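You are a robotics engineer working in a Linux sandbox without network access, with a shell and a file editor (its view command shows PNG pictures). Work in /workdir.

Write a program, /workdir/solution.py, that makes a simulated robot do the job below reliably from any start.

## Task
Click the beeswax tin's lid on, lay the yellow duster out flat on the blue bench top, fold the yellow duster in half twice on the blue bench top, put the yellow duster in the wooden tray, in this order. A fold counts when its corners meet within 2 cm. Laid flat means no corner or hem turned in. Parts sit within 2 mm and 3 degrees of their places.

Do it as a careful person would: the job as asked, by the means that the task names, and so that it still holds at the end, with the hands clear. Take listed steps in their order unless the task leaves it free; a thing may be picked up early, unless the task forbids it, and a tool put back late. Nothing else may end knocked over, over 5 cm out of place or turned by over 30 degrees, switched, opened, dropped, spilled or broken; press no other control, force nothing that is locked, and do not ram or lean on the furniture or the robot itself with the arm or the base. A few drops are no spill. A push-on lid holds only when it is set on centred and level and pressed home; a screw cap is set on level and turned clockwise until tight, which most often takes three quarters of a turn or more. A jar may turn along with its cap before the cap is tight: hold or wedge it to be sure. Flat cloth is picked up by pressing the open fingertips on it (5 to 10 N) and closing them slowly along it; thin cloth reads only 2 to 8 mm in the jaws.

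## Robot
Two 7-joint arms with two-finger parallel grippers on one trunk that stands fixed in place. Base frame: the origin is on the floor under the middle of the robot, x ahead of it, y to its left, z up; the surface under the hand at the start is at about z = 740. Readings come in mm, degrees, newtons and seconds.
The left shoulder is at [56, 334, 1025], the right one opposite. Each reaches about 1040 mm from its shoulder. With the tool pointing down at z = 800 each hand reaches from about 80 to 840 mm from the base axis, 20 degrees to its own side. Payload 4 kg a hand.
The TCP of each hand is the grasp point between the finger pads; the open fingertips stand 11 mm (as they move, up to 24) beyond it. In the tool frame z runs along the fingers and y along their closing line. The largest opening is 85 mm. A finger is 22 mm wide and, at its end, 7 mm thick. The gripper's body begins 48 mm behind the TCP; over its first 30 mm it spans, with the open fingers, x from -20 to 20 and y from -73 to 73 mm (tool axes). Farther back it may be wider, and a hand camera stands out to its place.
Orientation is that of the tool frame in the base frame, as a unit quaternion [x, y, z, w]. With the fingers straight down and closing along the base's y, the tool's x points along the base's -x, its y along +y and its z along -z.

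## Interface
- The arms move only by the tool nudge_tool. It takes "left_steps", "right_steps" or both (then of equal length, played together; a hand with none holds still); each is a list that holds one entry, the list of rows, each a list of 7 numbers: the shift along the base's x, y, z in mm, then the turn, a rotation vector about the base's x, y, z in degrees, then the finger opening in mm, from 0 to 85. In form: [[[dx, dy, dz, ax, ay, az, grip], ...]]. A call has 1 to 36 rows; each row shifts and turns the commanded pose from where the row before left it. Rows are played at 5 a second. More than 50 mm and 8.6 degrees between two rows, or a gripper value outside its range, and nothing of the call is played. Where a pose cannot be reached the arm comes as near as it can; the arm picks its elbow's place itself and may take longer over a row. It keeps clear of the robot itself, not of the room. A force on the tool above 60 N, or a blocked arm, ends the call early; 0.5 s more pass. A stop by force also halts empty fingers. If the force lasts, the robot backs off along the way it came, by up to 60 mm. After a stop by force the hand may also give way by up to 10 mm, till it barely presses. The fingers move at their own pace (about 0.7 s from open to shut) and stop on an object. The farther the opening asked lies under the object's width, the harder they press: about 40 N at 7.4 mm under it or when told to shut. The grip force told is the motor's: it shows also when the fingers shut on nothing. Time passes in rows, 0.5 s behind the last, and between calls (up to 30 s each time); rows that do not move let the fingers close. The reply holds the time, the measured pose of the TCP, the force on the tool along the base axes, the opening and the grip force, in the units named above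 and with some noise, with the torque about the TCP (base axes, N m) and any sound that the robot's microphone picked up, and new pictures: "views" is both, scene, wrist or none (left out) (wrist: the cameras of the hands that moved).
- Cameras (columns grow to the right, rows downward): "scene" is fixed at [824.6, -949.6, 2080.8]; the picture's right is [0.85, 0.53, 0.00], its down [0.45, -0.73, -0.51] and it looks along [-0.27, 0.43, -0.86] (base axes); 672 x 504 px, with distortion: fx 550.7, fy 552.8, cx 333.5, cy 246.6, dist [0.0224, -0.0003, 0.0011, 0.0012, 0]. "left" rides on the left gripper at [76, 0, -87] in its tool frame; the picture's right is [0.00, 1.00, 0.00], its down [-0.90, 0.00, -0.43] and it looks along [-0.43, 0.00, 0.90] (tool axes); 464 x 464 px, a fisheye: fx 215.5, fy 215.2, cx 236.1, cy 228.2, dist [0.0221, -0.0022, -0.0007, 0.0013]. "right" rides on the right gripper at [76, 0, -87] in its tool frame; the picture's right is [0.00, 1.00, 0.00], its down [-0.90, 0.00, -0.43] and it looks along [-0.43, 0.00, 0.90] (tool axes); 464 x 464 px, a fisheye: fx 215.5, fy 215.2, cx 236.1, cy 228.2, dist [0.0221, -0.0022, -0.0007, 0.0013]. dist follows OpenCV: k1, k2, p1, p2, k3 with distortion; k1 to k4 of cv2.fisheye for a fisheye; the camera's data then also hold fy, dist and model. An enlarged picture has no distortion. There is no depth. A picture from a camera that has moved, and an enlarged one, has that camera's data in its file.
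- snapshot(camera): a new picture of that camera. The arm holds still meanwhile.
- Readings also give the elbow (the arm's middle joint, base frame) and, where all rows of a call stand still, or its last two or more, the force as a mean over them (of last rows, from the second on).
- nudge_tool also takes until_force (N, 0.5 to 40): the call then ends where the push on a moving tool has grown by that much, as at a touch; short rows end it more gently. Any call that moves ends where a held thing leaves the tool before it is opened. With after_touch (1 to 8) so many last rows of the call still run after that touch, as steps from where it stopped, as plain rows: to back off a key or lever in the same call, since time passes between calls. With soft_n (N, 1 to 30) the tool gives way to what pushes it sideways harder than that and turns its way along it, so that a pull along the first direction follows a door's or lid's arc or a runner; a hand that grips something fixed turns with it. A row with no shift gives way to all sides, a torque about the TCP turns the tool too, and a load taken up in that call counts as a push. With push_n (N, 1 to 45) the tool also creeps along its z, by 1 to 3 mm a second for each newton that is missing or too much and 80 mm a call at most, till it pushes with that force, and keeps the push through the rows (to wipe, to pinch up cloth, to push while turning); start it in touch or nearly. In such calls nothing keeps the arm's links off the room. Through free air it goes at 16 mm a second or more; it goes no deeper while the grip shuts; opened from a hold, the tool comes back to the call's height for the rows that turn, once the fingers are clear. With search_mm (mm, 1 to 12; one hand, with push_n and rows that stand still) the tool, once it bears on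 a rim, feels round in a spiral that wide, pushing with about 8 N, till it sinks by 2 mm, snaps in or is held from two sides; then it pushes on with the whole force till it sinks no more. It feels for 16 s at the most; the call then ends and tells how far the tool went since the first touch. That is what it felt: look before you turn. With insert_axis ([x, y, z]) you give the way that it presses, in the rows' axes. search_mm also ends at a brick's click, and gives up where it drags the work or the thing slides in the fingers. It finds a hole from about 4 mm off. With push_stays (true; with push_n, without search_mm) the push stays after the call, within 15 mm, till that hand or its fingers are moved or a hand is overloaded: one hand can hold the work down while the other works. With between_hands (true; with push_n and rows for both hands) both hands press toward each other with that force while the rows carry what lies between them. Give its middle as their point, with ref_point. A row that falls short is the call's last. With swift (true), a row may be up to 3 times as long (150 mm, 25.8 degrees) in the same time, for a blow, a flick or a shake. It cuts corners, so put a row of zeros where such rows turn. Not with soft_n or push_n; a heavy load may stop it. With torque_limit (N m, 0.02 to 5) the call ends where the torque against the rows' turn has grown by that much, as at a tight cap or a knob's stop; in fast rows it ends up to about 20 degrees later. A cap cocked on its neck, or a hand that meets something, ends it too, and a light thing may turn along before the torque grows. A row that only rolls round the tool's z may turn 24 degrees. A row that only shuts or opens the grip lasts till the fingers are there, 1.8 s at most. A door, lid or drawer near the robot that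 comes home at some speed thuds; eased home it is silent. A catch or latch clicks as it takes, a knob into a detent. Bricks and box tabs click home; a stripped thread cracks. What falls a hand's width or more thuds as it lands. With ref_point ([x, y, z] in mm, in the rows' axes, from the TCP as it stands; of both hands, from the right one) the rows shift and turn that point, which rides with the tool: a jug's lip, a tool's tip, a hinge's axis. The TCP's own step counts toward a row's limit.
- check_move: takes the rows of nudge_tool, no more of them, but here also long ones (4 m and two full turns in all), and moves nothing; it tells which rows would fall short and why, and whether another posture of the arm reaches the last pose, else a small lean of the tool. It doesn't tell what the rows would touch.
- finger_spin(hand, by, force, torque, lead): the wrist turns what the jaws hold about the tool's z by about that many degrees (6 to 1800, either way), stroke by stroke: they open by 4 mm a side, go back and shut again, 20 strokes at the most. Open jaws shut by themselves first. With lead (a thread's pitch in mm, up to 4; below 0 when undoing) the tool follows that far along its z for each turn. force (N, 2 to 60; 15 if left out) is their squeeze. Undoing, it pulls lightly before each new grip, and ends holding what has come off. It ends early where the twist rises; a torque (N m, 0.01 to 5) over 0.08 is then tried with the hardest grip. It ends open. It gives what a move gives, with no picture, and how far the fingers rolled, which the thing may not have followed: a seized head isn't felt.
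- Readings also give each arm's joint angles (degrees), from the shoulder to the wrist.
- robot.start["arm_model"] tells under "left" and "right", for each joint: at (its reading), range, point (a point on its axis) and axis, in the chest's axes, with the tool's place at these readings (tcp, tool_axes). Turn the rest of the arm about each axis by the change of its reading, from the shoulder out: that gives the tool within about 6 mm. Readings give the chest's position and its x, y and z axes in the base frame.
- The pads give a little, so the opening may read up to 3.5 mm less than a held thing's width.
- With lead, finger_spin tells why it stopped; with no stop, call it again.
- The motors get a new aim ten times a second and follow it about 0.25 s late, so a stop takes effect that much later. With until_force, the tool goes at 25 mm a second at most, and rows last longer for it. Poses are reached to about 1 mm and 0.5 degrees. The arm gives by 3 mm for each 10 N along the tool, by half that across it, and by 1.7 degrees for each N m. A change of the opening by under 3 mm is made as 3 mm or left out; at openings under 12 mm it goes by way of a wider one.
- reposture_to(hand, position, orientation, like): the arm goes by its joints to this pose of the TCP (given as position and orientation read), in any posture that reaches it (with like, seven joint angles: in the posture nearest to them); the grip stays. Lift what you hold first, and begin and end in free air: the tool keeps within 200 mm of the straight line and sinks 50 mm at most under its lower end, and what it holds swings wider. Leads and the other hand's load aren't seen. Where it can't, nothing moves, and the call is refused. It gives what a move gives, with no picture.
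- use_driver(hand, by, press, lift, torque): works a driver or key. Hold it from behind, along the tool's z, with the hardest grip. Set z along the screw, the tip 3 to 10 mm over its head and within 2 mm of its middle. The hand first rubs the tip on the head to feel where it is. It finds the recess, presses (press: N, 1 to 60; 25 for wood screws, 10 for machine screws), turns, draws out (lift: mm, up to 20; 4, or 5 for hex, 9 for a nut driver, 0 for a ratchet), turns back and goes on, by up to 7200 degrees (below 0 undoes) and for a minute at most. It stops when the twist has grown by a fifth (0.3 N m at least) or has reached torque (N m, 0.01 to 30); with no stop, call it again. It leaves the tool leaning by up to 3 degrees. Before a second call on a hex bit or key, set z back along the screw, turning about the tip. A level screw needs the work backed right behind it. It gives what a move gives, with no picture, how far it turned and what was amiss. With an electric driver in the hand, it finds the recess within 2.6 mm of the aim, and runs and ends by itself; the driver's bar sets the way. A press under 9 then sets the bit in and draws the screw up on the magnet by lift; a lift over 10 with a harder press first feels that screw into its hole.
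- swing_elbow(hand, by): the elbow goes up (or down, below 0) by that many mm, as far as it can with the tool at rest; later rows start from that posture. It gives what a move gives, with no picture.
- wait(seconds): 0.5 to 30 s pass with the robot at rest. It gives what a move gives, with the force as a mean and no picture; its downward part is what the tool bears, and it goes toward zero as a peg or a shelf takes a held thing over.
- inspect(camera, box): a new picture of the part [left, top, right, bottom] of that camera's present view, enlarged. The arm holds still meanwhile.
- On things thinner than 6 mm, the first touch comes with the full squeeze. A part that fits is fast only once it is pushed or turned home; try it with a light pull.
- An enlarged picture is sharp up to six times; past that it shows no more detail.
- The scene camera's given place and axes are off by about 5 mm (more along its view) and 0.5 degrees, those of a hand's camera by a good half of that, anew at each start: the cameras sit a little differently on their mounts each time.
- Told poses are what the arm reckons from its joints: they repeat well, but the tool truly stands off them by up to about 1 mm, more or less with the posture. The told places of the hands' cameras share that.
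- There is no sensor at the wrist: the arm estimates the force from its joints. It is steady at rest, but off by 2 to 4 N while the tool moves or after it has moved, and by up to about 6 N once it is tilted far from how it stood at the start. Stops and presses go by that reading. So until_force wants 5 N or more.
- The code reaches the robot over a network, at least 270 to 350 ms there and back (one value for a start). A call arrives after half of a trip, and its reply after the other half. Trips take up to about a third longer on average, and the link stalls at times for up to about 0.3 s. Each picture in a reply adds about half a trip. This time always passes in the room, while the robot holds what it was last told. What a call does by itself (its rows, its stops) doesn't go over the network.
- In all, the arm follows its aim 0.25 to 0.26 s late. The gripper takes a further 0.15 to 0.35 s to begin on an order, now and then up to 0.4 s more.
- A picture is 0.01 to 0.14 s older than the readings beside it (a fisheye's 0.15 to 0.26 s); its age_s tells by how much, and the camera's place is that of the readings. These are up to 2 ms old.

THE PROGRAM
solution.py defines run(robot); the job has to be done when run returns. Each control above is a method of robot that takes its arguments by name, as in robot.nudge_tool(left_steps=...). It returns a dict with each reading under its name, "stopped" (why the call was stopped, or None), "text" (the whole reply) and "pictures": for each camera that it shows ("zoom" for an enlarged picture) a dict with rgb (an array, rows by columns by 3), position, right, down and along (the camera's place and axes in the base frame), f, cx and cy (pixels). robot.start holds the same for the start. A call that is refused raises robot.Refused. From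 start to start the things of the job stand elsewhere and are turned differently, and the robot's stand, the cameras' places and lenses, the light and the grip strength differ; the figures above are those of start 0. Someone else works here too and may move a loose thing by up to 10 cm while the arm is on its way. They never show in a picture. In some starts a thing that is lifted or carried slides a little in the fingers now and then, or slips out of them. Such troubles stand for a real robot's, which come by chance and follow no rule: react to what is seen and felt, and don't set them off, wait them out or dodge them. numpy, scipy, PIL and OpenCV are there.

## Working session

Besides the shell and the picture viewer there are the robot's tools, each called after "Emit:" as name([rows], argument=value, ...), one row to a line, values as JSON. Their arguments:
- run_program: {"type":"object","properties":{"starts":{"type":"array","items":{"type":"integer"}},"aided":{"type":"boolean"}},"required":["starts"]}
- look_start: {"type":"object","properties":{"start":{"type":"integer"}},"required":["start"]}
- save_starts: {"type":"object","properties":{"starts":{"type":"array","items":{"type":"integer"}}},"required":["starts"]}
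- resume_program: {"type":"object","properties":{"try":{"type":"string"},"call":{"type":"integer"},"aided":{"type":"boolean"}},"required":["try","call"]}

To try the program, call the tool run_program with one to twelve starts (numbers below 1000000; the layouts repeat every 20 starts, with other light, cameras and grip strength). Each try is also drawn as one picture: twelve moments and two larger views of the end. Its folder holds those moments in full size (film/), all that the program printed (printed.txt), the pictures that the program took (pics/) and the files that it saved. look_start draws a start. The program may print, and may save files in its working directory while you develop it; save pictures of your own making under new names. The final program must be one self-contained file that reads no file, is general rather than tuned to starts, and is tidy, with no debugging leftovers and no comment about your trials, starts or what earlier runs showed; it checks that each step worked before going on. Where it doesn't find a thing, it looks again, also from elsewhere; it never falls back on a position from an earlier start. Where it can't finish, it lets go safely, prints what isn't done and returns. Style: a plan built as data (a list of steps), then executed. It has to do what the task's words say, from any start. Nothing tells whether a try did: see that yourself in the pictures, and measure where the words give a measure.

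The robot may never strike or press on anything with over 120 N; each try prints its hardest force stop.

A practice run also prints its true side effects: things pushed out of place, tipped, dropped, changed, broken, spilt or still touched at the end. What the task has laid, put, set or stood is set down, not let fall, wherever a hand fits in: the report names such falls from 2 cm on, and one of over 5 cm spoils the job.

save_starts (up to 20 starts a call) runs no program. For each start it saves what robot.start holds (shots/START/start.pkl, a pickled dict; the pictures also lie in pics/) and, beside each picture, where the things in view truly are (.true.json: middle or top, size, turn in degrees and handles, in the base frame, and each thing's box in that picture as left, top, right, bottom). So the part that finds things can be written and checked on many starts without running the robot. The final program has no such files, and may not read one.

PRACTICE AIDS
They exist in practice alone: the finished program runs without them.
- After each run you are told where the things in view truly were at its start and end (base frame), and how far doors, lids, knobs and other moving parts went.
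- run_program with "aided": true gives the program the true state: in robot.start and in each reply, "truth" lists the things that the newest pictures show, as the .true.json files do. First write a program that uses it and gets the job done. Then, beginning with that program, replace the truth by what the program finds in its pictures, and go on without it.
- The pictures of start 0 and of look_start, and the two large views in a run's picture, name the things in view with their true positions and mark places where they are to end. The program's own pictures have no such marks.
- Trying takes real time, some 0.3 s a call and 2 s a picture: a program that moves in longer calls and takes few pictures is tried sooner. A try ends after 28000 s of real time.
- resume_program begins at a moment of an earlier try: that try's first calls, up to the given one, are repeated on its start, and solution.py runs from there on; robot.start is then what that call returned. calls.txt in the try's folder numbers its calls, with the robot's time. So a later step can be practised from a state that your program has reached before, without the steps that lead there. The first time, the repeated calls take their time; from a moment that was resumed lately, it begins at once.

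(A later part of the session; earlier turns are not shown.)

```bash
cd /workdir/dev; cat core.py plan.py
```

```text
"""Close the beeswax tin, lay the duster flat, fold it twice and put it in the tray.

Lengths are in mm and angles in degrees, in the robot's base frame.
"""
import contextlib
import functools
import itertools
from collections import namedtuple

import cv2
import numpy as np
from scipy import ndimage
from scipy.spatial.transform import Rotation

HANDS = ("left", "right")
SIDE = {"left": 1, "right": -1}
SHOULDER = {"left": np.array([60.0, 330.0, 1025.0]), "right": np.array([60.0, -330.0, 1025.0])}
UP = np.array([0.0, 0.0, 1.0])
FINGER = 23.0           # from the TCP to the ends of the shut fingers
WRIST = 333.0           # from there back to the wrist
REACH = (275.0, 705.0)  # comfortable distances of the wrist from its shoulder
CAMERA = 76.0           # how far a hand's camera stands out from the fingers' axis
CAMERA_BACK = 110.0     # how far it sits behind the fingertips
HAND_WIDTH = 196.0      # the room that a hand needs there
BENCH = 740.0           # height of the bench top
BENCH_DEPTH = 570.0     # how far back from its front edge it may be used
LID, TIN, SHUT_TIN = 11.0, 28.0, 30.0    # heights of the lid, the tin, and both together
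TRAY, TRAY_RIM, TRAY_FLOOR = 240.0, 30.0, 5.0  # the tray's width and heights
DUSTER = 330.0                           # length of the duster's side
HEM_TINT = np.array([0.82, 0.35, 0.88])  # colour of its hem, as shares of its yellow
LANDING = 14.0          # height of the fingertips when they let go of a fold
PRESS = 7.5             # newtons on the fingertips while they pinch
SHALLOW = 40.0          # a pinch this narrow takes only the top layer
NARROWEST, WIDEST = 112.0, 290.0  # how far apart two hands may hold the duster
WHOLE_HEM = 235.0       # held this far apart, it hangs by a whole hem
NEARLY_OPEN = 0.68      # covering this share of its full area, it may be laid towards the front edge
POSTURE = [0, 10, 0, 100, 0, 70, 0]  # joint angles that leave every joint room
FOLD_OPENING = [78.0]


class Setback(Exception):
    """An attempt went wrong in a way that a fresh look and another try may mend."""


class Lost(Exception):
    """A thing cannot be found from anywhere, so that further tries would be of no use."""


# ---------------------------------------------------------------- geometry

def norm(v):
    return np.linalg.norm(v, axis=-1)


def unit(v):
    return np.asarray(v, float) / max(norm(v), 1e-9)


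def heading(angle):
    return np.array([np.cos(np.radians(angle)), np.sin(np.radians(angle))])


def azimuth(v):
    return float(np.degrees(np.arctan2(v[1], v[0])))


def wrap(angle):
    return (angle + 180.0) % 360.0 - 180.0


def across(v):
    """The vector turned a quarter turn to the left."""
    return np.array([-v[1], v[0]])


def above(xy, height):
    return np.array([xy[0], xy[1], BENCH + height])


def other(hand):
    return HANDS[1 - HANDS.index(hand)]


class Pose(namedtuple("Pose", "tip yaw lean")):
    """A hand's pose: where its fingertips are, the azimuth of its camera's side,
    and the level vector (in degrees) by which its fingers lean off straight down."""

    def rotation(self):
        tilt = Rotation.from_rotvec([self.lean[1], -self.lean[0], 0.0], degrees=True)
        return tilt * Rotation.from_euler("xz", [180.0, self.yaw], degrees=True)

    def behind(self, by):
        return self.tip - self.rotation().apply([0.0, 0.0, by])

    def tcp(self):
        return self.behind(FINGER)

    def shifted(self, by):
        return Pose(self.tip + by, self.yaw, self.lean)

    def towards(self, other, share):
        return Pose(*(a + (b - a) * share for a, b in zip(self, other)))


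def outward(hand, point):
    """Azimuth from the shoulder to a point; the wrist's roll is centred with the camera on this side."""
    return azimuth(point[:2] - SHOULDER[hand][:2])


def overreach(hand, tip, lean):
    angle = np.radians(norm(lean))
    wrist = tip - WRIST * np.r_[np.sin(angle) * unit(lean), -np.cos(angle)]
    distance = norm(wrist - SHOULDER[hand])
    return max(distance - REACH[1], REACH[0] - distance, 0.0)


def free_pose(hand, tip, yaw, aside=(0.0, 0.0)):
    """The most upright pose that reaches a point with ease, leaning along the arm and by `aside`."""
    way = heading(outward(hand, tip))
    least = (tip[2] - 1030.0) / 4.5
    leans = [way * angle + aside for angle in sorted(np.arange(least if least > 0 else -25.0, 66.0), key=abs)]
    return Pose(tip, yaw, min(leans, key=lambda lean: overreach(hand, tip, lean)))


def level_poses(hand, tip, yaw):
    """Poses that reach a point with both fingertips equally high, the most upright first."""
    leans = [heading(yaw) * angle for angle in sorted(range(-42, 43, 2), key=abs)]
    return [Pose(tip + UP * 0.19 * norm(lean), yaw, lean) for lean in leans if overreach(hand, tip, lean) == 0]


def apart(first, second):
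    """Whether two hands have room for each other's cameras, side by side or one over the other."""
    staggered = abs(norm(first.lean) - norm(second.lean)) >= 30
    return norm(first.behind(CAMERA_BACK) - second.behind(CAMERA_BACK)) >= HAND_WIDTH - 48 * staggered


def side_by_side(choices):
    """The most upright poses, one from each hand's list, that keep the hands apart; or None."""
    fitting = [poses for poses in itertools.product(*choices.values()) if len(poses) == 1 or apart(*poses)]
    return dict(zip(choices, min(fitting, key=lambda poses: sum(pose.lean @ pose.lean for pose in poses)))) if fitting else None


def splay(reach):
    """The lean that keeps a hand clear of the other, when it is so far from the middle between them."""
    return np.degrees(np.arcsin(max(HAND_WIDTH / 2 + 2 - reach, 0.0) / CAMERA_BACK))


def yaw_for(hand, point, closing, then=0.0):
    """The yaw that closes the jaws along a direction and leaves room to turn on by `then`."""
    centre = outward(hand, point) - then / 2
    return centre + (azimuth(closing) - centre) % 180.0 - 90.0


def parked(hand):
    tip = np.array([400.0, 480.0 * SIDE[hand], 1030.0])
    return Pose(tip, outward(hand, tip), np.zeros(2))


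def look_pose(hand, place, height, turns=(0, 50, -50, 90, -90)):
    """A pose from which the hand's camera sees a place from above, clear of the fingers."""
    way = heading(outward(hand, place))
    poses = []
    for lean, turn in itertools.product(range(0, 46, 3), turns):
        pose = Pose(above(place - way * height * np.tan(np.radians(lean)), height), azimuth(way) + turn, way * lean)
        pose = pose.shifted(np.r_[-CAMERA * heading(pose.yaw), 0.0])
        poses.append((overreach(hand, pose.tip, pose.lean) + 0.01 * lean + 0.0001 * abs(turn), pose))
    return min(poses, key=lambda entry: entry[0])[1]


# ---------------------------------------------------------------- moving

class Arms:
    """The robot's two arms, moved through lists of poses."""

    def __init__(self, robot):
        self.robot = robot
        self.state = dict(robot.start)
        self.opening = {hand: 85.0 for hand in HANDS}
        self.sounds = ""

    def call(self, control, **arguments):
        reply = getattr(self.robot, control)(**arguments)
        self.state.update(reply)
        self.sounds += "".join(line for line in reply["text"].splitlines() if "heard" in line)
        return reply

    def gap(self, hand):
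        return self.state[hand + "_finger_gap"]

    def squeeze(self, hand):
        return self.state[hand + "_grip_force"]

    def pose(self, hand):
        rotation = Rotation.from_quat(self.state[hand + "_orientation"])
        along = rotation.apply(UP)
        tip = np.array(self.state[hand + "_position"]) + FINGER * along
        lean = unit(along[:2]) * np.degrees(np.arccos(np.clip(-along[2], -1, 1)))
        yaw = azimuth((rotation * Pose(tip, 0.0, lean).rotation().inv()).apply([1.0, 0.0, 0.0]))
        centre = outward(hand, tip)
        return Pose(tip, centre + wrap(yaw - centre), lean)

    def rows(self, paths, speed, turn, tilting=8.0):
        """Rows that lead each hand through its poses, the hands keeping in step."""
        now = {hand: self.pose(hand) for hand in paths}
        rows = {hand: [] for hand in paths}
        legs = [dict(zip(paths, poses)) for poses in zip(*paths.values())]
        for leg, pace in zip(legs, np.broadcast_to(speed, len(legs))):
            count = 1
            for hand, goal in leg.items():
                tilt = norm(goal.lean - now[hand].lean)
                swing = np.hypot(goal.yaw - now[hand].yaw, tilt)
                count = max(count, 5 * norm(goal.tip - now[hand].tip) / pace, swing / turn, tilt / tilting)
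            shares = np.linspace(0, 1, int(np.ceil(count)) + 1)
            for hand, goal in leg.items():
                poses = [now[hand].towards(goal, share) for share in shares]
                for a, b in zip(poses, poses[1:]):
                    spin = (b.rotation() * a.rotation().inv()).as_rotvec(degrees=True)
                    rows[hand].append([*(b.tcp() - a.tcp()), *spin, self.opening[hand]])
                now[hand] = goal
        return rows

    @staticmethod
    def steps(rows, part=slice(None)):
        return {hand + "_steps": [np.round(own[part], 3).tolist()] for hand, own in rows.items()}

    def play(self, rows, **options):
        every = np.concatenate(list(rows.values()))
        if norm(every[:, :3]).max() > 49.5 or norm(every[:, 3:6]).max() > 8.5:
            options["swift"] = True
        for first in range(0, len(every) // len(rows), 36):
            reply = self.call("nudge_tool", **self.steps(rows, slice(first, first + 36)), **options)
            if reply["stopped"]:
                break
        return reply

    def miss(self, goals):
        return max(norm(self.pose(hand).tip - goal.tip) for hand, goal in goals.items())

    def move(self, paths, speed=200.0, turn=8.0):
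        """Move through free air; a move that is cut short is a setback."""
        goals = {hand: path[-1] for hand, path in paths.items()}
        reply = self.play(self.rows(paths, speed, turn))
        if not reply["stopped"] and self.miss(goals) > 8:
            reply = self.play(self.rows({hand: [goal] for hand, goal in goals.items()}, 100.0, turn))
        if reply["stopped"] or self.miss(goals) > 25:
            raise Setback(reply["stopped"] or "an arm fell short of its goal")

    def lower(self, poses, force=8.0):
        """Go slowly to poses, ending early at a touch."""
        self.play(self.rows({hand: [pose] for hand, pose in poses.items()}, 25.0, 8.0), until_force=force)

    def lift(self, hands, by=80.0):
        """Raise the hands; two of them also draw apart."""
        now = {hand: self.pose(hand) for hand in hands}
        middle = np.mean([pose.tip[:2] for pose in now.values()], axis=0)
        self.move({hand: [pose.shifted(UP * min(by, 40)),
                          free_pose(hand, pose.tip + np.r_[30 * unit(pose.tip[:2] - middle), by], pose.yaw, pose.lean)]
                   for hand, pose in now.items()})

    def height(self, hand):
        return self.pose(hand).tip[2] - BENCH

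    def can_move(self, paths):
        reply = self.call("check_move", **self.steps(self.rows(paths, 2000.0, 60.0, 60.0)))
        return "short" not in reply["text"]

    def stay(self, hands, count=1, opening=None, **options):
        """Rows that stand still, to press or to work the fingers."""
        if opening is not None:
            self.opening.update(dict.fromkeys(hands, opening))
        return self.play({hand: [[0.0] * 6 + [self.opening[hand]]] * count for hand in hands}, **options)


# ---------------------------------------------------------------- seeing

def project(picture, points):
    """Pixel coordinates of points in the base frame."""
    axes = np.array([picture["right"], picture["down"], picture["along"]])
    local = (points - np.asarray(picture["position"])) @ axes.T
    k = picture.get("dist")
    if picture.get("model") == "fisheye":
        radius = norm(local[..., :2]) + 1e-9
        angle = np.arctan2(radius, local[..., 2])
        scale = angle * np.polyval([k[3], k[2], k[1], k[0], 1.0], angle ** 2) / radius
    else:
        scale = 1.0 / np.maximum(local[..., 2], 1e-3)
        if picture.get("model") == "radial":
            scale = scale * np.polyval([k[1], k[0], 1.0], (norm(local[..., :2]) * scale) ** 2)
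    focal = [picture["f"], picture.get("fy", picture["f"])]
    return local[..., :2] * scale[..., None] * focal + [picture["cx"], picture["cy"]]


# ---------------------------------------------------------------- planning the duster's moves

class Bite(namedtuple("Bite", "point way opening lead slant", defaults=[50.0, 0.5, 0.0])):
    """A pinch whose jaws shut along `way` and meet at `point`. With a lead of 0 both fingers sweep alike;
    with 0.5 the hand goes along, so that the inner finger rests and only the outer one sweeps.
    Fingers that slant in towards the other hand press with their corners, which takes a lower layer along."""

    def middle(self):
        return self.point - self.way * self.opening * self.lead

    def span(self, beyond=0.0, count=6):
        return self.middle() + np.outer(np.linspace(-1, 1, count), self.way * (self.opening / 2 + beyond))


class Carry:
    """One or two bites and the way that they go. On the way they turn by `turn`. Two hands end side by side,
    with the jaws shutting along x: `width` apart, or else just as they began."""

    def __init__(self, bites, turn, width=None):
        self.bites, self.turn, self.width = bites, turn, width
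        self.origin = np.mean([bite.point for bite in bites.values()], axis=0)
        self.offsets = {hand: bite.point - self.origin for hand, bite in bites.items()}
        self.turns = {hand: turn + ((90 - azimuth(bite.way) - turn) % 180 - 90) * (len(bites) > 1)
                      for hand, bite in bites.items()}
        self.poses = side_by_side({hand: self.first_poses(hand) for hand in bites})
        self.route = []     # the hands' poses, one dict after the other
        self.hung = None    # the place and height to which they first rise
        self.goal = None    # where the duster's middle will be
        self.ahead = None   # the direction of the last drag

    def first_poses(self, hand):
        bite = self.bites[hand]
        poses = level_poses(hand, above(bite.middle(), 4 - 0.0014 * bite.opening ** 2),
                            yaw_for(hand, bite.middle(), bite.way, self.turns[hand]))
        return [pose for pose in poses if not bite.slant or -pose.lean @ unit(self.offsets[hand]) > bite.slant - 1]

    def poses_at(self, middle, height, share=1.0, lean=(0.0, 0.0)):
        """The hands' poses round a point, with a share of the turn made."""
        poses = {}
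        for hand, offset in self.offsets.items():
            reach, way, slant = norm(offset), heading(azimuth(offset) + self.turn * share), self.bites[hand].slant
            if self.width:
                reach += (self.width / 2 - reach) * share
                slant = splay(reach)
            tip = above(middle + way * reach, height + 0.19 * slant)
            yaw = np.clip(self.poses[hand].yaw + self.turns[hand] * share, outward(hand, tip) - 140, outward(hand, tip) + 140)
            poses[hand] = free_pose(hand, tip, yaw, lean - slant * way)
        return poses

    def go(self, *point, **options):
        self.route.append(self.poses_at(*point, **options))

    def rise(self, start, heights):
        """Lift the cloth off the bench, and only then take it aside and turn it."""
        for height, share in zip(heights, (0.0, 0.1, 0.55, 1.0)):
            self.go(self.origin + (start - self.origin) * share, height, share)
        self.hung = start, heights[-1]

    def comb(self, bench, y, hanging):
        """Dip the hanging cloth behind the bench's front edge and pull it up over it,
        which strokes its lower corners out straight."""
        for back, height in ((-32, hanging + 40), (-32, max(hanging - 100, 55)), (22, max(hanging - 110, 48))):
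            self.go(np.array([bench.front + back, y]), height, lean=(-18.0, 0.0))

    def land(self, end, ahead, trailing):
        """End the drag with the wrists ahead of the fingertips, so that the pinched ridge will tip over forward."""
        self.ahead, self.goal = ahead, end - ahead * trailing
        self.go(end - ahead * 20, 32, lean=ahead * -18.0)
        self.go(end, LANDING, lean=ahead * -22.0)
        return self


def lay_places(bench, travel, length, width, lead, farthest=740.0):
    """End points for a drag along `travel`, each with the cost of the strip of bench that it covers."""
    ends = np.mgrid[270:800:10, -420:421:10].reshape(2, -1).T.astype(float)
    back, side = (a.ravel() for a in np.meshgrid(np.linspace(-lead, length - lead, 13), np.linspace(-0.5, 0.5, 9)))
    way = heading(travel)
    spots = ends[:, None] - np.outer(back, way) + np.outer(side * width, across(way))
    x, y = spots[..., 0], abs(spots[..., 1] + 20)
    room = bench.room(spots)
    cramped = np.maximum(45 - room, 0) ** 2 + 4000 * (room < 6) + 2 * np.maximum(28 - bench.inside(spots), 0) ** 2
    remote = 0.01 * np.maximum(y - 170, 0) ** 2 + 0.1 * np.maximum(np.maximum(x - farthest, 350 - x), 0) ** 2
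    return ends, (cramped + remote).mean(axis=1) + 0.25 * cramped.max(axis=1)


def lane(bench):
    """The y of the clearest strip for the open duster, from the bench's front edge back."""
    ys = np.arange(-260.0, 161.0, 5.0)
    strip = np.mgrid[10:431:20, -DUSTER / 2:DUSTER / 2 + 1:15].reshape(2, -1).T + [bench.front, 0]
    cramped = np.maximum(60 - bench.room(strip + np.outer(ys, [0, 1])[:, None]), 0) ** 2
    return ys[np.argmin(cramped.mean(axis=1) + cramped.max(axis=1) + 0.01 * (ys + 40) ** 2)]


# -------- spreading

def hem_pairs(duster, bench):
    """Pairs of bites on one hem, each with how promising it is and the length of hem between them."""
    for hem in duster.hems():
        along = np.r_[0, np.cumsum(norm(np.diff(hem.points, axis=0)))]
        choices = []
        for index in range(4, len(along) - 4):
            way = across(unit(hem.points[index + 4] - hem.points[index - 4]))
            bite = Bite(hem.points[index] + way * 57, way)
            if min(along[index], along[-1] - along[index]) > 19 and bench.clearance(bite.span(4)).min() > 15:
                at_corner = np.dot(hem.cornered, [along[index] < 40, along[-1] - along[index] < 40])
                choices.append((along[index], 70 * at_corner - duster.doubt(bite), bite))
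        pairs = [(b[0] - a[0] + a[1] + b[1], a, b) for a, b in itertools.combinations(choices, 2)
                 if min(b[0] - a[0], norm(a[2].point - b[2].point)) > NARROWEST and a[2].way @ b[2].way > 0.4]
        if pairs:
            promise, first, second = max(pairs, key=lambda pair: pair[0])
            hidden = max(DUSTER - 6 - along[-1], 0) if all(hem.cornered) and along[-1] > 285 else 0
            yield promise, (first[2], second[2]), second[0] - first[0] + hidden - 3


def tip_bites(duster, bench, used, opening):
    """For each place that may be a corner, the bites that would take it, each with its worth and the best first."""
    for point, inward, chance in duster.tips():
        size = opening if duster.view.read(duster.depth, point) < 12 else SHALLOW
        worth = 100 * chance - 70 * sum(norm(point - place) < 70 for place in used)
        bites = []
        for swing in (0, 40, -40, 80, -80):
            way = heading(azimuth(inward) + swing)
            bite = Bite(point + inward * (27 + abs(swing) / 8) + way * size / 2, way, size)
            if bench.clearance(bite.span(4)).min() > 15:
                bites.append((worth - 0.3 * duster.doubt(bite) - 0.4 * abs(swing), bite))
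        if bites:
            yield sorted(bites, key=lambda entry: -entry[0])


def tip_pairs(duster, tips):
    """Pairs of bites at two such places. Those with the duster's middle between them tend to be opposite corners."""
    for (first, a), (second, b) in itertools.combinations([bites[0] for bites in tips], 2):
        width = norm(a.point - b.point)
        if NARROWEST < width < WIDEST + 40:
            opposite = max(80 - norm((a.point + b.point) / 2 - duster.centre), 0) * (width / 260) ** 2
            yield 50 + first + second + 0.25 * min(width, 220) - opposite, (a, b), width


def hang_carries(bench, y, bites, width, nearly_open):
    """Ways for both hands to hang the duster up between them."""
    start = np.array([min(bench.front + 465, 880) if nearly_open and width > WHOLE_HEM else bench.front + 100, y])
    height = 350 + max(WIDEST - width, 0) * 0.35
    for left, right in sorted((bites, bites[::-1]), key=lambda pair: pair[1].point[1] - pair[0].point[1]):
        carry = Carry({"left": left, "right": right}, wrap(90 - azimuth(left.point - right.point)), width)
        if abs(carry.turn) < 110 and carry.poses:
            carry.rise(start, (60, 230, height, height))
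            yield carry


def lay_back(carry, bench, y):
    """Draw the hanging duster in over the front edge, which leaves its lower hem in full view."""
    end = np.array([min(bench.front + 420, 760), y])
    carry.comb(bench, y, 290)
    carry.go(end - [60, 0], 65)
    carry.land(end, heading(0), 110)


def lay_forward(carry, bench, y):
    """Draw the hanging duster down towards the robot until the held hem is past the front edge,
    where it can hang out its creases."""
    end = np.array([bench.front - 15, y])
    for back, height, lean in ((min(480, 880 - end[0]), 335, 0), (285, 260, 0), (60, 60, -18), (0, LANDING, -18)):
        carry.go(end + [back, 0], height, lean=(lean, 0.0))
    carry.ahead, carry.goal = heading(180), end + [130, 0]


def draw_in(duster, bench):
    """Both hands press on the far corners and slide the overhanging duster back onto the bench."""
    inner = duster.view.points[duster.depth > 30]
    shift = np.array([bench.front + DUSTER + 30 - np.percentile(duster.outline[:, 0], 90), 0.0])
    carry = Carry({hand: Bite(inner[np.argmax(inner @ [1, side])] + shift + [0, 2 * side], heading(90), 30.0, 0.0)
                   for hand, side in SIDE.items()}, 0.0)
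    if carry.poses:
        carry.route, carry.goal = [carry.poses], np.array([bench.front + 30 + DUSTER / 2, duster.centre[1]])
        carry.poses = {hand: pose.shifted(-np.r_[shift + [0, 2 * SIDE[hand]], 0]) for hand, pose in carry.poses.items()}
        yield carry


def single_carries(bench, bite, flip):
    """Ways for one hand to hang the duster up by one point and draw it out long on the bench."""
    for hand in sorted(HANDS, key=lambda hand: -SIDE[hand] * bite.point[1]):
        options = []
        for travel in range(0, 360, 15):
            ends, costs = lay_places(bench, travel, 470, 220, 75)
            starts = ends - heading(travel) * 480
            far = norm(starts - SHOULDER[hand][:2])
            fits = ((far > 340) & (far < 850) & (norm(ends - SHOULDER[hand][:2]) < 740) & (SIDE[hand] * starts[:, 1] > -220)
                    & (starts[:, 0] > max(bench.front, 300)) & (starts[:, 0] < bench.front + BENCH_DEPTH - 20))
            turn = wrap(travel + 180 * (not flip) - azimuth(bite.way))
            costs = costs + 120 * heading(travel)[0] ** 2 + 2 * max(abs(turn) - 110, 0) + 1e4 * ~fits
            options.append((costs.min(), heading(travel), turn, ends[np.argmin(costs)]))
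        _, way, turn, end = min(options, key=lambda option: option[0])
        carry = Carry({hand: bite}, turn)
        if carry.poses:
            carry.rise(end - way * 480, (80, 300, 450, 480))
            carry.go(end - way * 50, 60)
            yield carry.land(end, way, 170)


# -------- folding

def fold_carries(duster, bench, ends, opening, grips, goal):
    """Ways to lay two opposite edges on each other: both hands pinch the line midway between them near its ends,
    hang both halves from it and draw them down one on the other. `grips` holds the inset and the slant
    for an end that is a fold and for one that is a hem."""
    way = unit(ends[0].inward - ends[1].inward)
    bites = []
    for end, inward in zip(duster.chord((ends[0].middle + ends[1].middle) / 2, across(way)), (across(way), -across(way))):
        inset, slant = grips[int(duster.hemmed[norm(duster.outline - end) < 40].mean() > 0.5)]
        bites.append(Bite(end + inward * inset, way, opening, 0.0, slant))
    hanging = DUSTER / 2 + 9 - opening / 2
    for left, right in sorted((bites, bites[::-1]), key=lambda pair: (pair[1].point - pair[0].point) @ [-0.3, 1.0]):
        carry = Carry({"left": left, "right": right}, wrap(90 - azimuth(left.point - right.point)))
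        if abs(carry.turn) < 125 and carry.poses:
            carry.rise(np.array([bench.front + 80, goal[1]]), (100, hanging + 40, hanging + 45, hanging + 45))
            carry.comb(bench, goal[1], hanging)
            yield carry.land(goal + [hanging - 92, 0], heading(0), hanging - 92)


def first_folds(duster, bench):
    edges, goal = duster.edges(), np.array([max(bench.front + 145, 440), lane(bench)])
    for ends in sorted((edges[0::2], edges[1::2]), key=lambda ends: -abs(ends[0].inward[0])):
        yield from fold_carries(duster, bench, ends, 50.0, [(24, 0), (24, 0)], goal)


def second_folds(duster, bench):
    edges, goal = duster.edges(), np.array([bench.front + 140, min(lane(bench) + 40, 30)])
    ends = min(edges[0::2], edges[1::2], key=lambda ends: ends[0].length + ends[1].length)
    yield from fold_carries(duster, bench, ends, FOLD_OPENING[0], [(23, 0), (40, 30)], goal)


def tray_carries(duster, tray):
    """The right hand pinches a pleat in the middle of the last fold, which holds all four layers,
    and tows the duster round and in over the tray's rim."""
    way = heading(tray.yaw - 90)
    fold = min(duster.edges(), key=lambda edge: edge.hemmed + edge.inward[0])
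    bite = Bite(fold.middle + fold.inward * 20, across(fold.inward), 50.0, 0.0)
    carry = Carry({"right": bite}, wrap(azimuth(way) - azimuth(-fold.inward)))
    if carry.poses:
        gate = tray.centre - way * (TRAY / 2 + 45)
        for part, height, share in ((0.0, 25, 0.0), (0.35, 28, 0.55), (0.7, 45, 0.85), (1.0, 85, 1.0)):
            carry.go(bite.point + (gate - bite.point) * part, height, share)
        for along, height in ((-80, 85), (0, 42), (68, TRAY_FLOOR + 12)):
            carry.go(tray.centre + way * along, height)
        carry.goal = tray.centre
        yield carry
```

```bash
cd /workdir/dev; cat job.py
```

```text
# ---------------------------------------------------------------- the robot at its bench

class Station(Arms):
    """The arms with their cameras, and what these have seen of the bench."""

    def __init__(self, robot):
        super().__init__(robot)
        self.bench = None
        self.camera_error = {}

    def corrected(self, hand, picture):
        error = self.pose(hand).rotation().apply(self.camera_error.get(hand, np.zeros(3)))
        return dict(picture, position=picture["position"] - error)

    def snapshot(self, hand):
        return self.corrected(hand, self.call("snapshot", camera=hand)["pictures"][hand])

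    def enlarge(self, hand, picture, points):
        pixels = project(picture, points)
        middle, half = (pixels.max(axis=0) + pixels.min(axis=0)) / 2, np.ptp(pixels, axis=0).max() / 2 + 2
        box = np.clip([*(middle - half), *(middle + half)], 0, len(picture["rgb"]) - 1)
        return self.corrected(hand, self.call("inspect", camera=hand, box=[int(edge) for edge in box])["pictures"]["zoom"])

    def view_from(self, hand, pose):
        """A picture from a pose, with the other hand out of the way."""
        self.move({hand: [pose], other(hand): [parked(other(hand))]}, 300, 16)
        return self.snapshot(hand)

    def reposture(self, hand, pose):
        self.call("reposture_to", hand=hand, position=pose.tcp().tolist(), orientation=pose.rotation().as_quat().tolist(), like=POSTURE)

    def unwind(self):
        """Bring back an arm whose joints have crept towards their ends."""
        for hand in HANDS:
            first, _, third = self.state[hand + "_joint angles"][:3]
            if abs(first) > 100 or abs(third) > 65:
                self.move({hand: [parked(hand)] for hand in HANDS}, 300, 16)
                self.reposture(hand, parked(hand))

    def overview(self, hand, place):
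        self.opening[hand] = 85.0
        self.unwind()
        picture = self.view_from(hand, look_pose(hand, place, 300.0))
        self.bench.update(picture)
        return picture

    def survey(self, _):
        """Bring both arms to a posture with room for the wrists, and map the bench."""
        for hand, y in (("left", 380.0), ("right", -300.0)):
            self.reposture(hand, Pose(np.array([350.0, y, 1010.0]), 0.0, np.zeros(2)))
        self.bench = Bench([self.snapshot(hand) for hand in HANDS])
        self.overview("right", self.bench.spot(280, 0))

    def calibrate(self, hand, place, height, locate):
        """Find how a camera sits on its mount: its error turns with the hand, while a thing stays put."""
        if hand in self.camera_error:
            return
        axes, places = [], []
        for turn in (85, 0, -85):
            places.append(locate(self.view_from(hand, look_pose(hand, place, height, [turn]))))
            axes.append(np.c_[np.eye(2), self.pose(hand).rotation().as_matrix()[:2, :2]])
        solution = np.linalg.lstsq(np.vstack(axes), np.ravel(places), rcond=None)[0]
        if abs(np.vstack(axes) @ solution - np.ravel(places)).max() > 1.5:
            raise Setback("something moved while the camera was being checked")
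        self.camera_error[hand] = np.r_[solution[2:], 0.0]

    def make_safe(self):
        """Set down whatever is held, on the bench, and lift the open hands."""
        holding = [hand for hand in HANDS if self.opening[hand] < self.gap(hand) - 1.5]
        if holding and max(self.height(hand) for hand in holding) > 20:
            now = {hand: self.pose(hand) for hand in holding}
            middle = np.mean([pose.tip[:2] for pose in now.values()], axis=0)
            spots = middle + np.mgrid[-400:401:20, -400:401:20].reshape(2, -1).T
            spot = min(spots, key=lambda spot: norm(spot - middle) + 20 * sum(
                max(70 - self.bench.clearance(pose.tip[:2] + spot - middle), 0) for pose in now.values()))
            now = {hand: pose.shifted(np.r_[spot - middle, max(BENCH + 45 - pose.tip[2], 0)]) for hand, pose in now.items()}
            self.play(self.rows({hand: [pose] for hand, pose in now.items()}, 120.0, 8.0))
            self.lower({hand: free_pose(hand, above(pose.tip, 0), pose.yaw) for hand, pose in now.items()})
        for hand in holding:
            self.stay([hand], 1, min(self.gap(hand) + 25, 85.0))
        low = [hand for hand in HANDS if self.height(hand) < 120]
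        if low:
            self.lift(low, 110)


class Tin:
    """The beeswax tin and its lid; the left hand's work."""

    HAND = "left"

    def __init__(self, station):
        self.station = station
        self.shut = False

    def look(self):
        """The places of the tin and the lid, unless the tin is shut."""
        station, found = self.station, {}
        for back, aside in ((140, 330), (200, 160), (140, 470), (330, 330), (200, -100)):
            if self.shut or len(found) == 2:
                return found
            spot = station.bench.spot(back, aside)
            for disc in find_discs(station.overview(self.HAND, spot), station.bench, spot, (LID + TIN) / 2, 420.0):
                found.setdefault("lid" if disc.lettered else "tin", disc.place)
        return found

    def middle(self, picture, near, height):
        box = [above(near + heading(angle) * 38, height) for angle in range(0, 360, 45)]
        return disc_middle(self.station.enlarge(self.HAND, picture, np.array(box)), near, height)

    def pick_out(self, picture, near, height, lettered):
        for disc in find_discs(picture, self.station.bench, near, height, 160.0):
            if disc.lettered == lettered:
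                return disc.place
        raise Setback("the tin or its lid is not where it was seen")

    def sight(self, place, height, lettered):
        """The exact middle of the lid or the tin, seen from close above, and the picture."""
        for _ in range(4):
            picture = self.station.view_from(self.HAND, look_pose(self.HAND, place, height + 15))
            place, aimed = self.pick_out(picture, place, height, lettered), place
            if norm(place - aimed) < 5:
                return self.middle(picture, place, height), picture
        raise Setback("the tin or its lid does not stay put")

    def upright(self, place, height):
        return Pose(above(place, height), self.station.pose(self.HAND).yaw, np.zeros(2))

    def seat(self, picture):
        """Where the lid seems to sit in the jaws, in the hand's own axes."""
        pose = self.station.pose(self.HAND)
        offset = self.middle(picture, pose.tip[:2], pose.tip[2] - BENCH + LID + 1) - pose.tip[:2]
        return pose.rotation().inv().apply(np.r_[offset, 0.0])

    def take_lid(self, place, top):
        station, hand = self.station, self.HAND
        station.opening[hand] = 78.0
        station.move({hand: [self.upright(place, top + 15)]})
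        station.lower({hand: self.upright(place, top - LID - 1)})
        if station.height(hand) > top - LID + 1:
            raise Setback("the fingers met something on their way to the lid")
        station.stay([hand], 2, 50.0)
        if not 55 < station.gap(hand) < 64:
            raise Setback("the jaws missed the lid")

    def set_lid(self, place):
        station, hand = self.station, self.HAND
        station.sounds = ""
        station.move({hand: [self.upright(place, TIN + 14)]})
        station.move({hand: [self.upright(place, TIN + 7)]}, 60)
        station.lower({hand: self.upright(place, TIN - 14)}, 6.0)
        station.stay([hand], 8, push_n=20)
        station.stay([hand], 1, 74.0)
        station.lift([hand], 35)

    def press_home(self, place):
        """Press the lid's middle with the shut fingertips; returns how high its top then is."""
        station, hand = self.station, self.HAND
        station.opening[hand] = 0.0
        station.move({hand: [self.upright(station.pose(hand).tip, 52), self.upright(place, 52)]}, 60)
        station.lower({hand: self.upright(place, SHUT_TIN - 5)}, 6.0)
        station.stay([hand], 10, push_n=36)
        top = station.height(hand)
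        station.lift([hand], 35)
        station.opening[hand] = 85.0
        return top

    def close(self, found):
        station, hand = self.station, self.HAND
        if "lid" not in found:
            raise Setback("the lid is nowhere to be seen")
        if "tin" in found:
            station.calibrate(hand, found["lid"], 120.0, lambda picture: self.middle(
                picture, self.pick_out(picture, found["lid"], LID, True), LID))
            self.take_lid(self.sight(found["lid"], LID, True)[0], LID)
            seat = self.seat(station.snapshot(hand))
            station.lift([hand], 40)
            tin, picture = self.sight(found["tin"], TIN, False)
            if norm(self.seat(picture) - seat) > 4 or station.gap(hand) < 55:
                raise Setback("the lid slid in the jaws")
            self.set_lid(tin)
            found["lid"] = tin
        lid = self.sight(found["lid"], SHUT_TIN + 4, True)[0]
        top = self.press_home(lid)
        if -2 < top - SHUT_TIN < (1.8 if "snap" in station.sounds else 0.9):
            self.shut, station.bench.tin = True, lid
        elif top > SHUT_TIN:
            self.take_lid(self.sight(lid, top, True)[0], top)
            station.lift([hand], 15)
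            raise Setback("the lid did not go home")


class Laundry:
    """The duster, from its heap to the tray."""

    def __init__(self, station):
        self.station = station
        self.place = None       # where the duster was last seen or laid
        self.seen = None        # how it looked, as long as it has not been touched since
        self.picture = None     # the whole picture that showed it
        self.tray = None
        self.used = []          # places where it has just been held
        self.shares = []        # how open it was before each move towards flat
        self.slid_in = False    # whether the last move slid it in from over the front edge
        self.chance = np.random.default_rng(0)

    # -------- looking

    def search(self):
        bench = self.station.bench
        spots = [bench.spot(back, aside) for back, aside in ((150, 0), (330, 0), (200, -330), (200, 330), (40, 0))]
        for spot in spots if self.place is None else [self.place] + spots:
            hand = "left" if spot[1] > -240 else "right"
            picture = self.station.overview(hand, spot)
            with contextlib.suppress(Setback):
                return hand, spot, picture, Duster(TopView([picture], spot - 450, spot + 450, 2.0), bench)
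        raise Lost("the duster is nowhere to be seen")

    def look(self):
        """The duster as it lies now, seen from straight above."""
        station = self.station
        if self.seen is not None:
            return self.seen
        for _ in range(3):
            hand, spot, picture, rough = self.search()
            self.place = (rough.outline.min(axis=0) + rough.outline.max(axis=0)) / 2
            if norm(self.place - spot) < 80:
                break
        count = 1 if np.ptp(rough.outline, axis=0).max() < 260 else 4
        spots = rough.view.points[rough.view.grown(rough.mask, 16)]
        sector = (np.degrees(np.arctan2(*(spots - self.place).T[::-1])) - station.pose(hand).yaw) % 360 * count // 360
        pictures = [station.enlarge(hand, picture, np.c_[part, np.full(len(part), BENCH)])
                    for part in (spots[sector == index] for index in range(count)) if len(part) > 50]
        self.picture = picture
        self.seen = Duster(TopView([picture] + pictures, spots.min(axis=0) - 35, spots.max(axis=0) + 35), station.bench)
        return self.seen

    def has_moved(self, duster, hand):
        """Whether a hand that hovers over the duster sees it lie otherwise than it was seen."""
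        before = duster.view
        now = TopView([self.station.snapshot(hand)], before.low, before.points[-1, -1] + before.step / 2, before.step)
        near = now.seen & (norm(now.points - now.eye[:2]) < 170)
        gone = now.blue & before.grown(duster.mask, -12)
        come = now.yellow & before.blue & ~before.grown(duster.mask, 30)
        return (near & (gone | come)).sum() * now.step ** 2 > 500

    def find_tray(self):
        station = self.station
        spots = [station.bench.spot(back, aside) for back, aside in ((150, -390), (250, -300), (150, -480))]
        for spot in spots if self.tray is None else [self.tray.centre] + spots:
            tray = find_tray(station.overview("right", spot), spot)
            if tray.match > 0.55:
                self.tray = tray
                return tray
        raise Setback("the tray is nowhere to be seen")

    def is_put_away(self, duster):
        tray = find_tray(self.picture, duster.centre)
        return tray.match > 0.45 and duster.lies_in(tray) and duster.folded_twice()

    # -------- handling

    def first_possible(self, carries):
        self.seen = None
        for carry in itertools.islice(carries, 14):
            route = [{hand: pose.shifted(UP * 90) for hand, pose in carry.poses.items()}, carry.poses, *carry.route]
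            if self.station.can_move({hand: [poses.get(hand, parked(hand)) for poses in route] for hand in HANDS}):
                return carry
        raise Setback("the hands cannot get at the duster")

    def press_on(self, carry, duster):
        """Bring the open fingertips down on the duster, making sure that it still lies as it was seen."""
        station, poses = self.station, carry.poses
        station.opening.update({hand: bite.opening for hand, bite in carry.bites.items()})
        paths = {hand: [poses[hand].shifted(UP * by) if hand in poses else parked(hand) for by in (90, 36)] for hand in HANDS}
        station.move(paths, [300, 200], 16)
        if duster.area > 0.6 * DUSTER ** 2 or duster.is_packet():
            if any(self.has_moved(duster, hand) for hand in poses):
                raise Setback("the duster has been moved")
        station.lower(poses, 10.0)
        station.stay(poses, 5, push_n=PRESS)
        if max(station.height(hand) for hand in poses) > 22:
            raise Setback("something hard lies under the fingers")

    def pinch(self, carry, duster, thickest=26.0):
        """Press the open fingertips on the cloth and close them along it."""
        station, bites = self.station, carry.bites
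        self.press_on(carry, duster)
        station.opening.update(dict.fromkeys(bites, 0.0))
        station.play({hand: [[*(bite.way * bite.opening * bite.lead * share), 0.1 * sway, 0, 0, 0, 0]
                             for share, sway in ((0.35, 1), (0.35, -1), (0.2, 1), (0.08, -1), (0.02, 1), (0, -1))]
                      for hand, bite in bites.items()}, push_n=PRESS)
        if max(station.gap(hand) for hand in bites) > 20:
            station.stay(bites, 4, push_n=PRESS)
        for rise in (3.0, 0.0):
            weak = [hand for hand in bites if station.squeeze(hand) < 10]
            if weak:
                station.opening.update({hand: max(station.gap(hand) + 0.5, 4.0) for hand in weak})
                station.stay(weak)
                station.opening.update(dict.fromkeys(weak, 0.0))
            if weak or rise:
                station.play({hand: [[0, 0, by, 0, 0, 0, 0] for by in (rise, 0, 0, 0)] for hand in bites})
        if not all(1.0 < station.gap(hand) < thickest for hand in bites):
            station.opening.update({hand: station.gap(hand) + 25 for hand in bites})
            station.stay(bites)
            raise Setback("the pinch did not take the cloth well")

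    def follow(self, route):
        """Carry cloth along a route. If a hand loses its hold, the rest is set down without leaving the bench."""
        station, lead = self.station, next(iter(route[0]))
        for _ in range(5):
            if min(station.gap(hand) for hand in route[0]) < 1.0:
                route = [poses for poses in route[:-1] if poses[lead].tip[0] > station.bench.front + 40] + route[-1:]
            corners = [station.pose(lead).tip] + [poses[lead].tip for poses in route]
            reply = station.play(station.rows({hand: [poses[hand] for poses in route] for hand in route[0]}, 180.0, 12.0))
            if "left the tool" not in (reply["stopped"] or ""):
                break
            here = station.pose(lead).tip
            route = route[np.argmin([norm(here - a) + norm(here - b) - norm(a - b) for a, b in zip(corners, corners[1:])]):]
        if reply["stopped"]:
            raise Setback(reply["stopped"])

    def stretch(self, carry):
        """Draw the hands apart until the cloth between them is taut; returns whether it became so."""
        station = self.station
        carry.width = WIDEST
        station.play(station.rows({hand: [pose] for hand, pose in carry.poses_at(*carry.hung).items()}, 12.0, 8.0), until_force=6.0)
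        width = norm(station.pose("left").tip - station.pose("right").tip)
        carry.width = max(width - 10, NARROWEST)
        return width < WIDEST - 4

    def set_down(self, carry):
        """Follow the route, then open the fingers and draw them off forward, so that the ridge between them lies down."""
        station = self.station
        self.place, self.used = carry.goal, [pose.tip[:2] for pose in carry.route[-1].values()]
        self.follow(carry.route)
        station.opening.update({hand: station.gap(hand) + 20 for hand in carry.bites})
        station.stay(carry.bites)
        station.move({hand: [station.pose(hand).shifted(np.r_[carry.ahead * 34, 10])] for hand in carry.bites}, 80)
        station.lift(carry.bites)

    # -------- the steps

    def spreading_carries(self, duster, y):
        """Carries that open the duster further, the most promising first. The longer it has not opened, the more they vary."""
        bench, share = self.station.bench, duster.area / DUSTER ** 2
        self.shares.append(share)
        gains = np.diff(np.maximum.accumulate(self.shares), prepend=0) > 0.03
        stale = len(gains) - 1 - np.flatnonzero(gains)[-1]
        tips = list(tip_bites(duster, bench, self.used, SHALLOW if stale % 2 else 46.0))
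        pairs = []
        for promise, bites, width in [*hem_pairs(duster, bench), *tip_pairs(duster, tips)] if share > 0.33 else []:
            if self.slid_in and min(norm(bite.point - duster.worst_corner()) for bite in bites) < 120:
                promise += 220 * (width > WHOLE_HEM)
            pairs.append((promise + 12 * min(stale, 4) * self.chance.normal(), bites, width))
        for promise, bites, width in sorted(pairs, key=lambda pair: -pair[0])[:7]:
            if promise > 110 + 15 * (stale % 4) * (share < 0.75):
                yield from hang_carries(bench, y, bites, width, share > NEARLY_OPEN)
        flip = share > 0.4 and duster.inner_hem.sum() < 250
        singles = sorted(itertools.chain(*tips), key=lambda entry: -entry[0] - 0.4 * norm(entry[1].point - duster.centre))
        middle = duster.view.points[ndimage.maximum_position(duster.depth)]
        for bite in [bite for _, bite in singles[:4]] + [Bite(middle, heading(90), 44.0, 0.0)]:
            yield from single_carries(bench, bite, flip)

    def slide_in(self, duster):
        station = self.station
        carry = self.first_possible(draw_in(duster, station.bench))
        self.press_on(carry, duster)
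        self.place, self.slid_in = carry.goal, True
        paths = {hand: [station.pose(hand).shifted(pose.tip - carry.poses[hand].tip)] for hand, pose in carry.route[0].items()}
        station.play(station.rows(paths, 60.0, 8.0), push_n=5)
        station.lift(carry.bites)

    def spread(self, duster):
        """One move towards a flat duster."""
        bench, y = self.station.bench, lane(self.station.bench)
        if duster.overhangs(bench) and not self.slid_in:
            return self.slide_in(duster)
        carry = self.first_possible(self.spreading_carries(duster, y))
        self.used += [bite.point for bite in carry.bites.values()]
        self.slid_in = False
        self.pinch(carry, duster)
        if len(carry.bites) == 2:
            self.follow(carry.route)
            taut = self.stretch(carry) if carry.width < WIDEST - 25 else carry.width < WIDEST + 8
            square = taut and carry.width > WHOLE_HEM and duster.area > NEARLY_OPEN * DUSTER ** 2
            carry.route = [carry.poses_at(*carry.hung)]
            (lay_forward if square else lay_back)(carry, bench, y)
        self.set_down(carry)

    def fold(self, duster, carries, thickest):
        self.shares, self.slid_in = [], False
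        carry = self.first_possible(carries(duster, self.station.bench))
        self.pinch(carry, duster, thickest)
        self.set_down(carry)

    def fold_once(self, duster):
        self.fold(duster, first_folds, 8.0)

    def fold_again(self, duster):
        self.fold(duster, second_folds, 18.0)

    def put_away(self, duster):
        """Tow the duster into the tray, and smooth out the pleat by opening the fingers on it."""
        station = self.station
        carry = self.first_possible(tray_carries(duster, self.find_tray()))
        self.pinch(carry, duster)
        self.place = carry.goal
        self.follow(carry.route)
        station.lower({hand: pose.shifted(UP * -16) for hand, pose in carry.route[-1].items()}, 5.0)
        station.stay(carry.bites, 2, 54.0, push_n=4)
        station.lift(carry.bites)


# ---------------------------------------------------------------- the plan

Step = namedtuple("Step", "goal look done ready act tries")


def make_plan(station):
    """Each step looks; if it is done the next follows, if it cannot begin the one before is taken up again."""
    tin, laundry = Tin(station), Laundry(station)

    def always(_):
        return True

    return [
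        Step("find the bench", lambda: station.bench, bool, always, station.survey, 3),
        Step("click the tin's lid on", tin.look, lambda _: tin.shut, always, tin.close, 8),
        Step("lay the duster out flat", laundry.look, Duster.lies_flat, always, laundry.spread, 30),
        Step("fold the duster in half", laundry.look, Duster.folded_once, Duster.lies_flat, laundry.fold_once, 8),
        Step("fold the duster in half again", laundry.look, Duster.folded_twice, Duster.folded_once, laundry.fold_again, 8),
        Step("put the duster in the tray", laundry.look, laundry.is_put_away, Duster.folded_twice, laundry.put_away, 6),
    ]


def run(robot):
    station = Station(robot)
    plan = make_plan(station)
    tries = [0] * len(plan)
    index = 0
    while index < len(plan):
        step = plan[index]
        try:
            sight = step.look()
            if step.done(sight):
                index += 1
            elif not step.ready(sight):
                index -= 1
            elif tries[index] >= step.tries:
                break
            else:
                step.act(sight)
                tries[index] += 1
        except (Setback, robot.Refused) as trouble:
            print(f"{step.goal}: {trouble}")
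            tries[index] += 1
            with contextlib.suppress(Setback, robot.Refused):
                station.make_safe()
            if tries[index] > step.tries:
                break
        except Lost as trouble:
            print(f"{step.goal}: {trouble}")
            break
    with contextlib.suppress(Setback, robot.Refused):
        station.move({hand: [parked(hand)] for hand in HANDS})
    print("Not done: " + "; ".join(step.goal for step in plan[index:]) if plan[index:] else "Done.")
```

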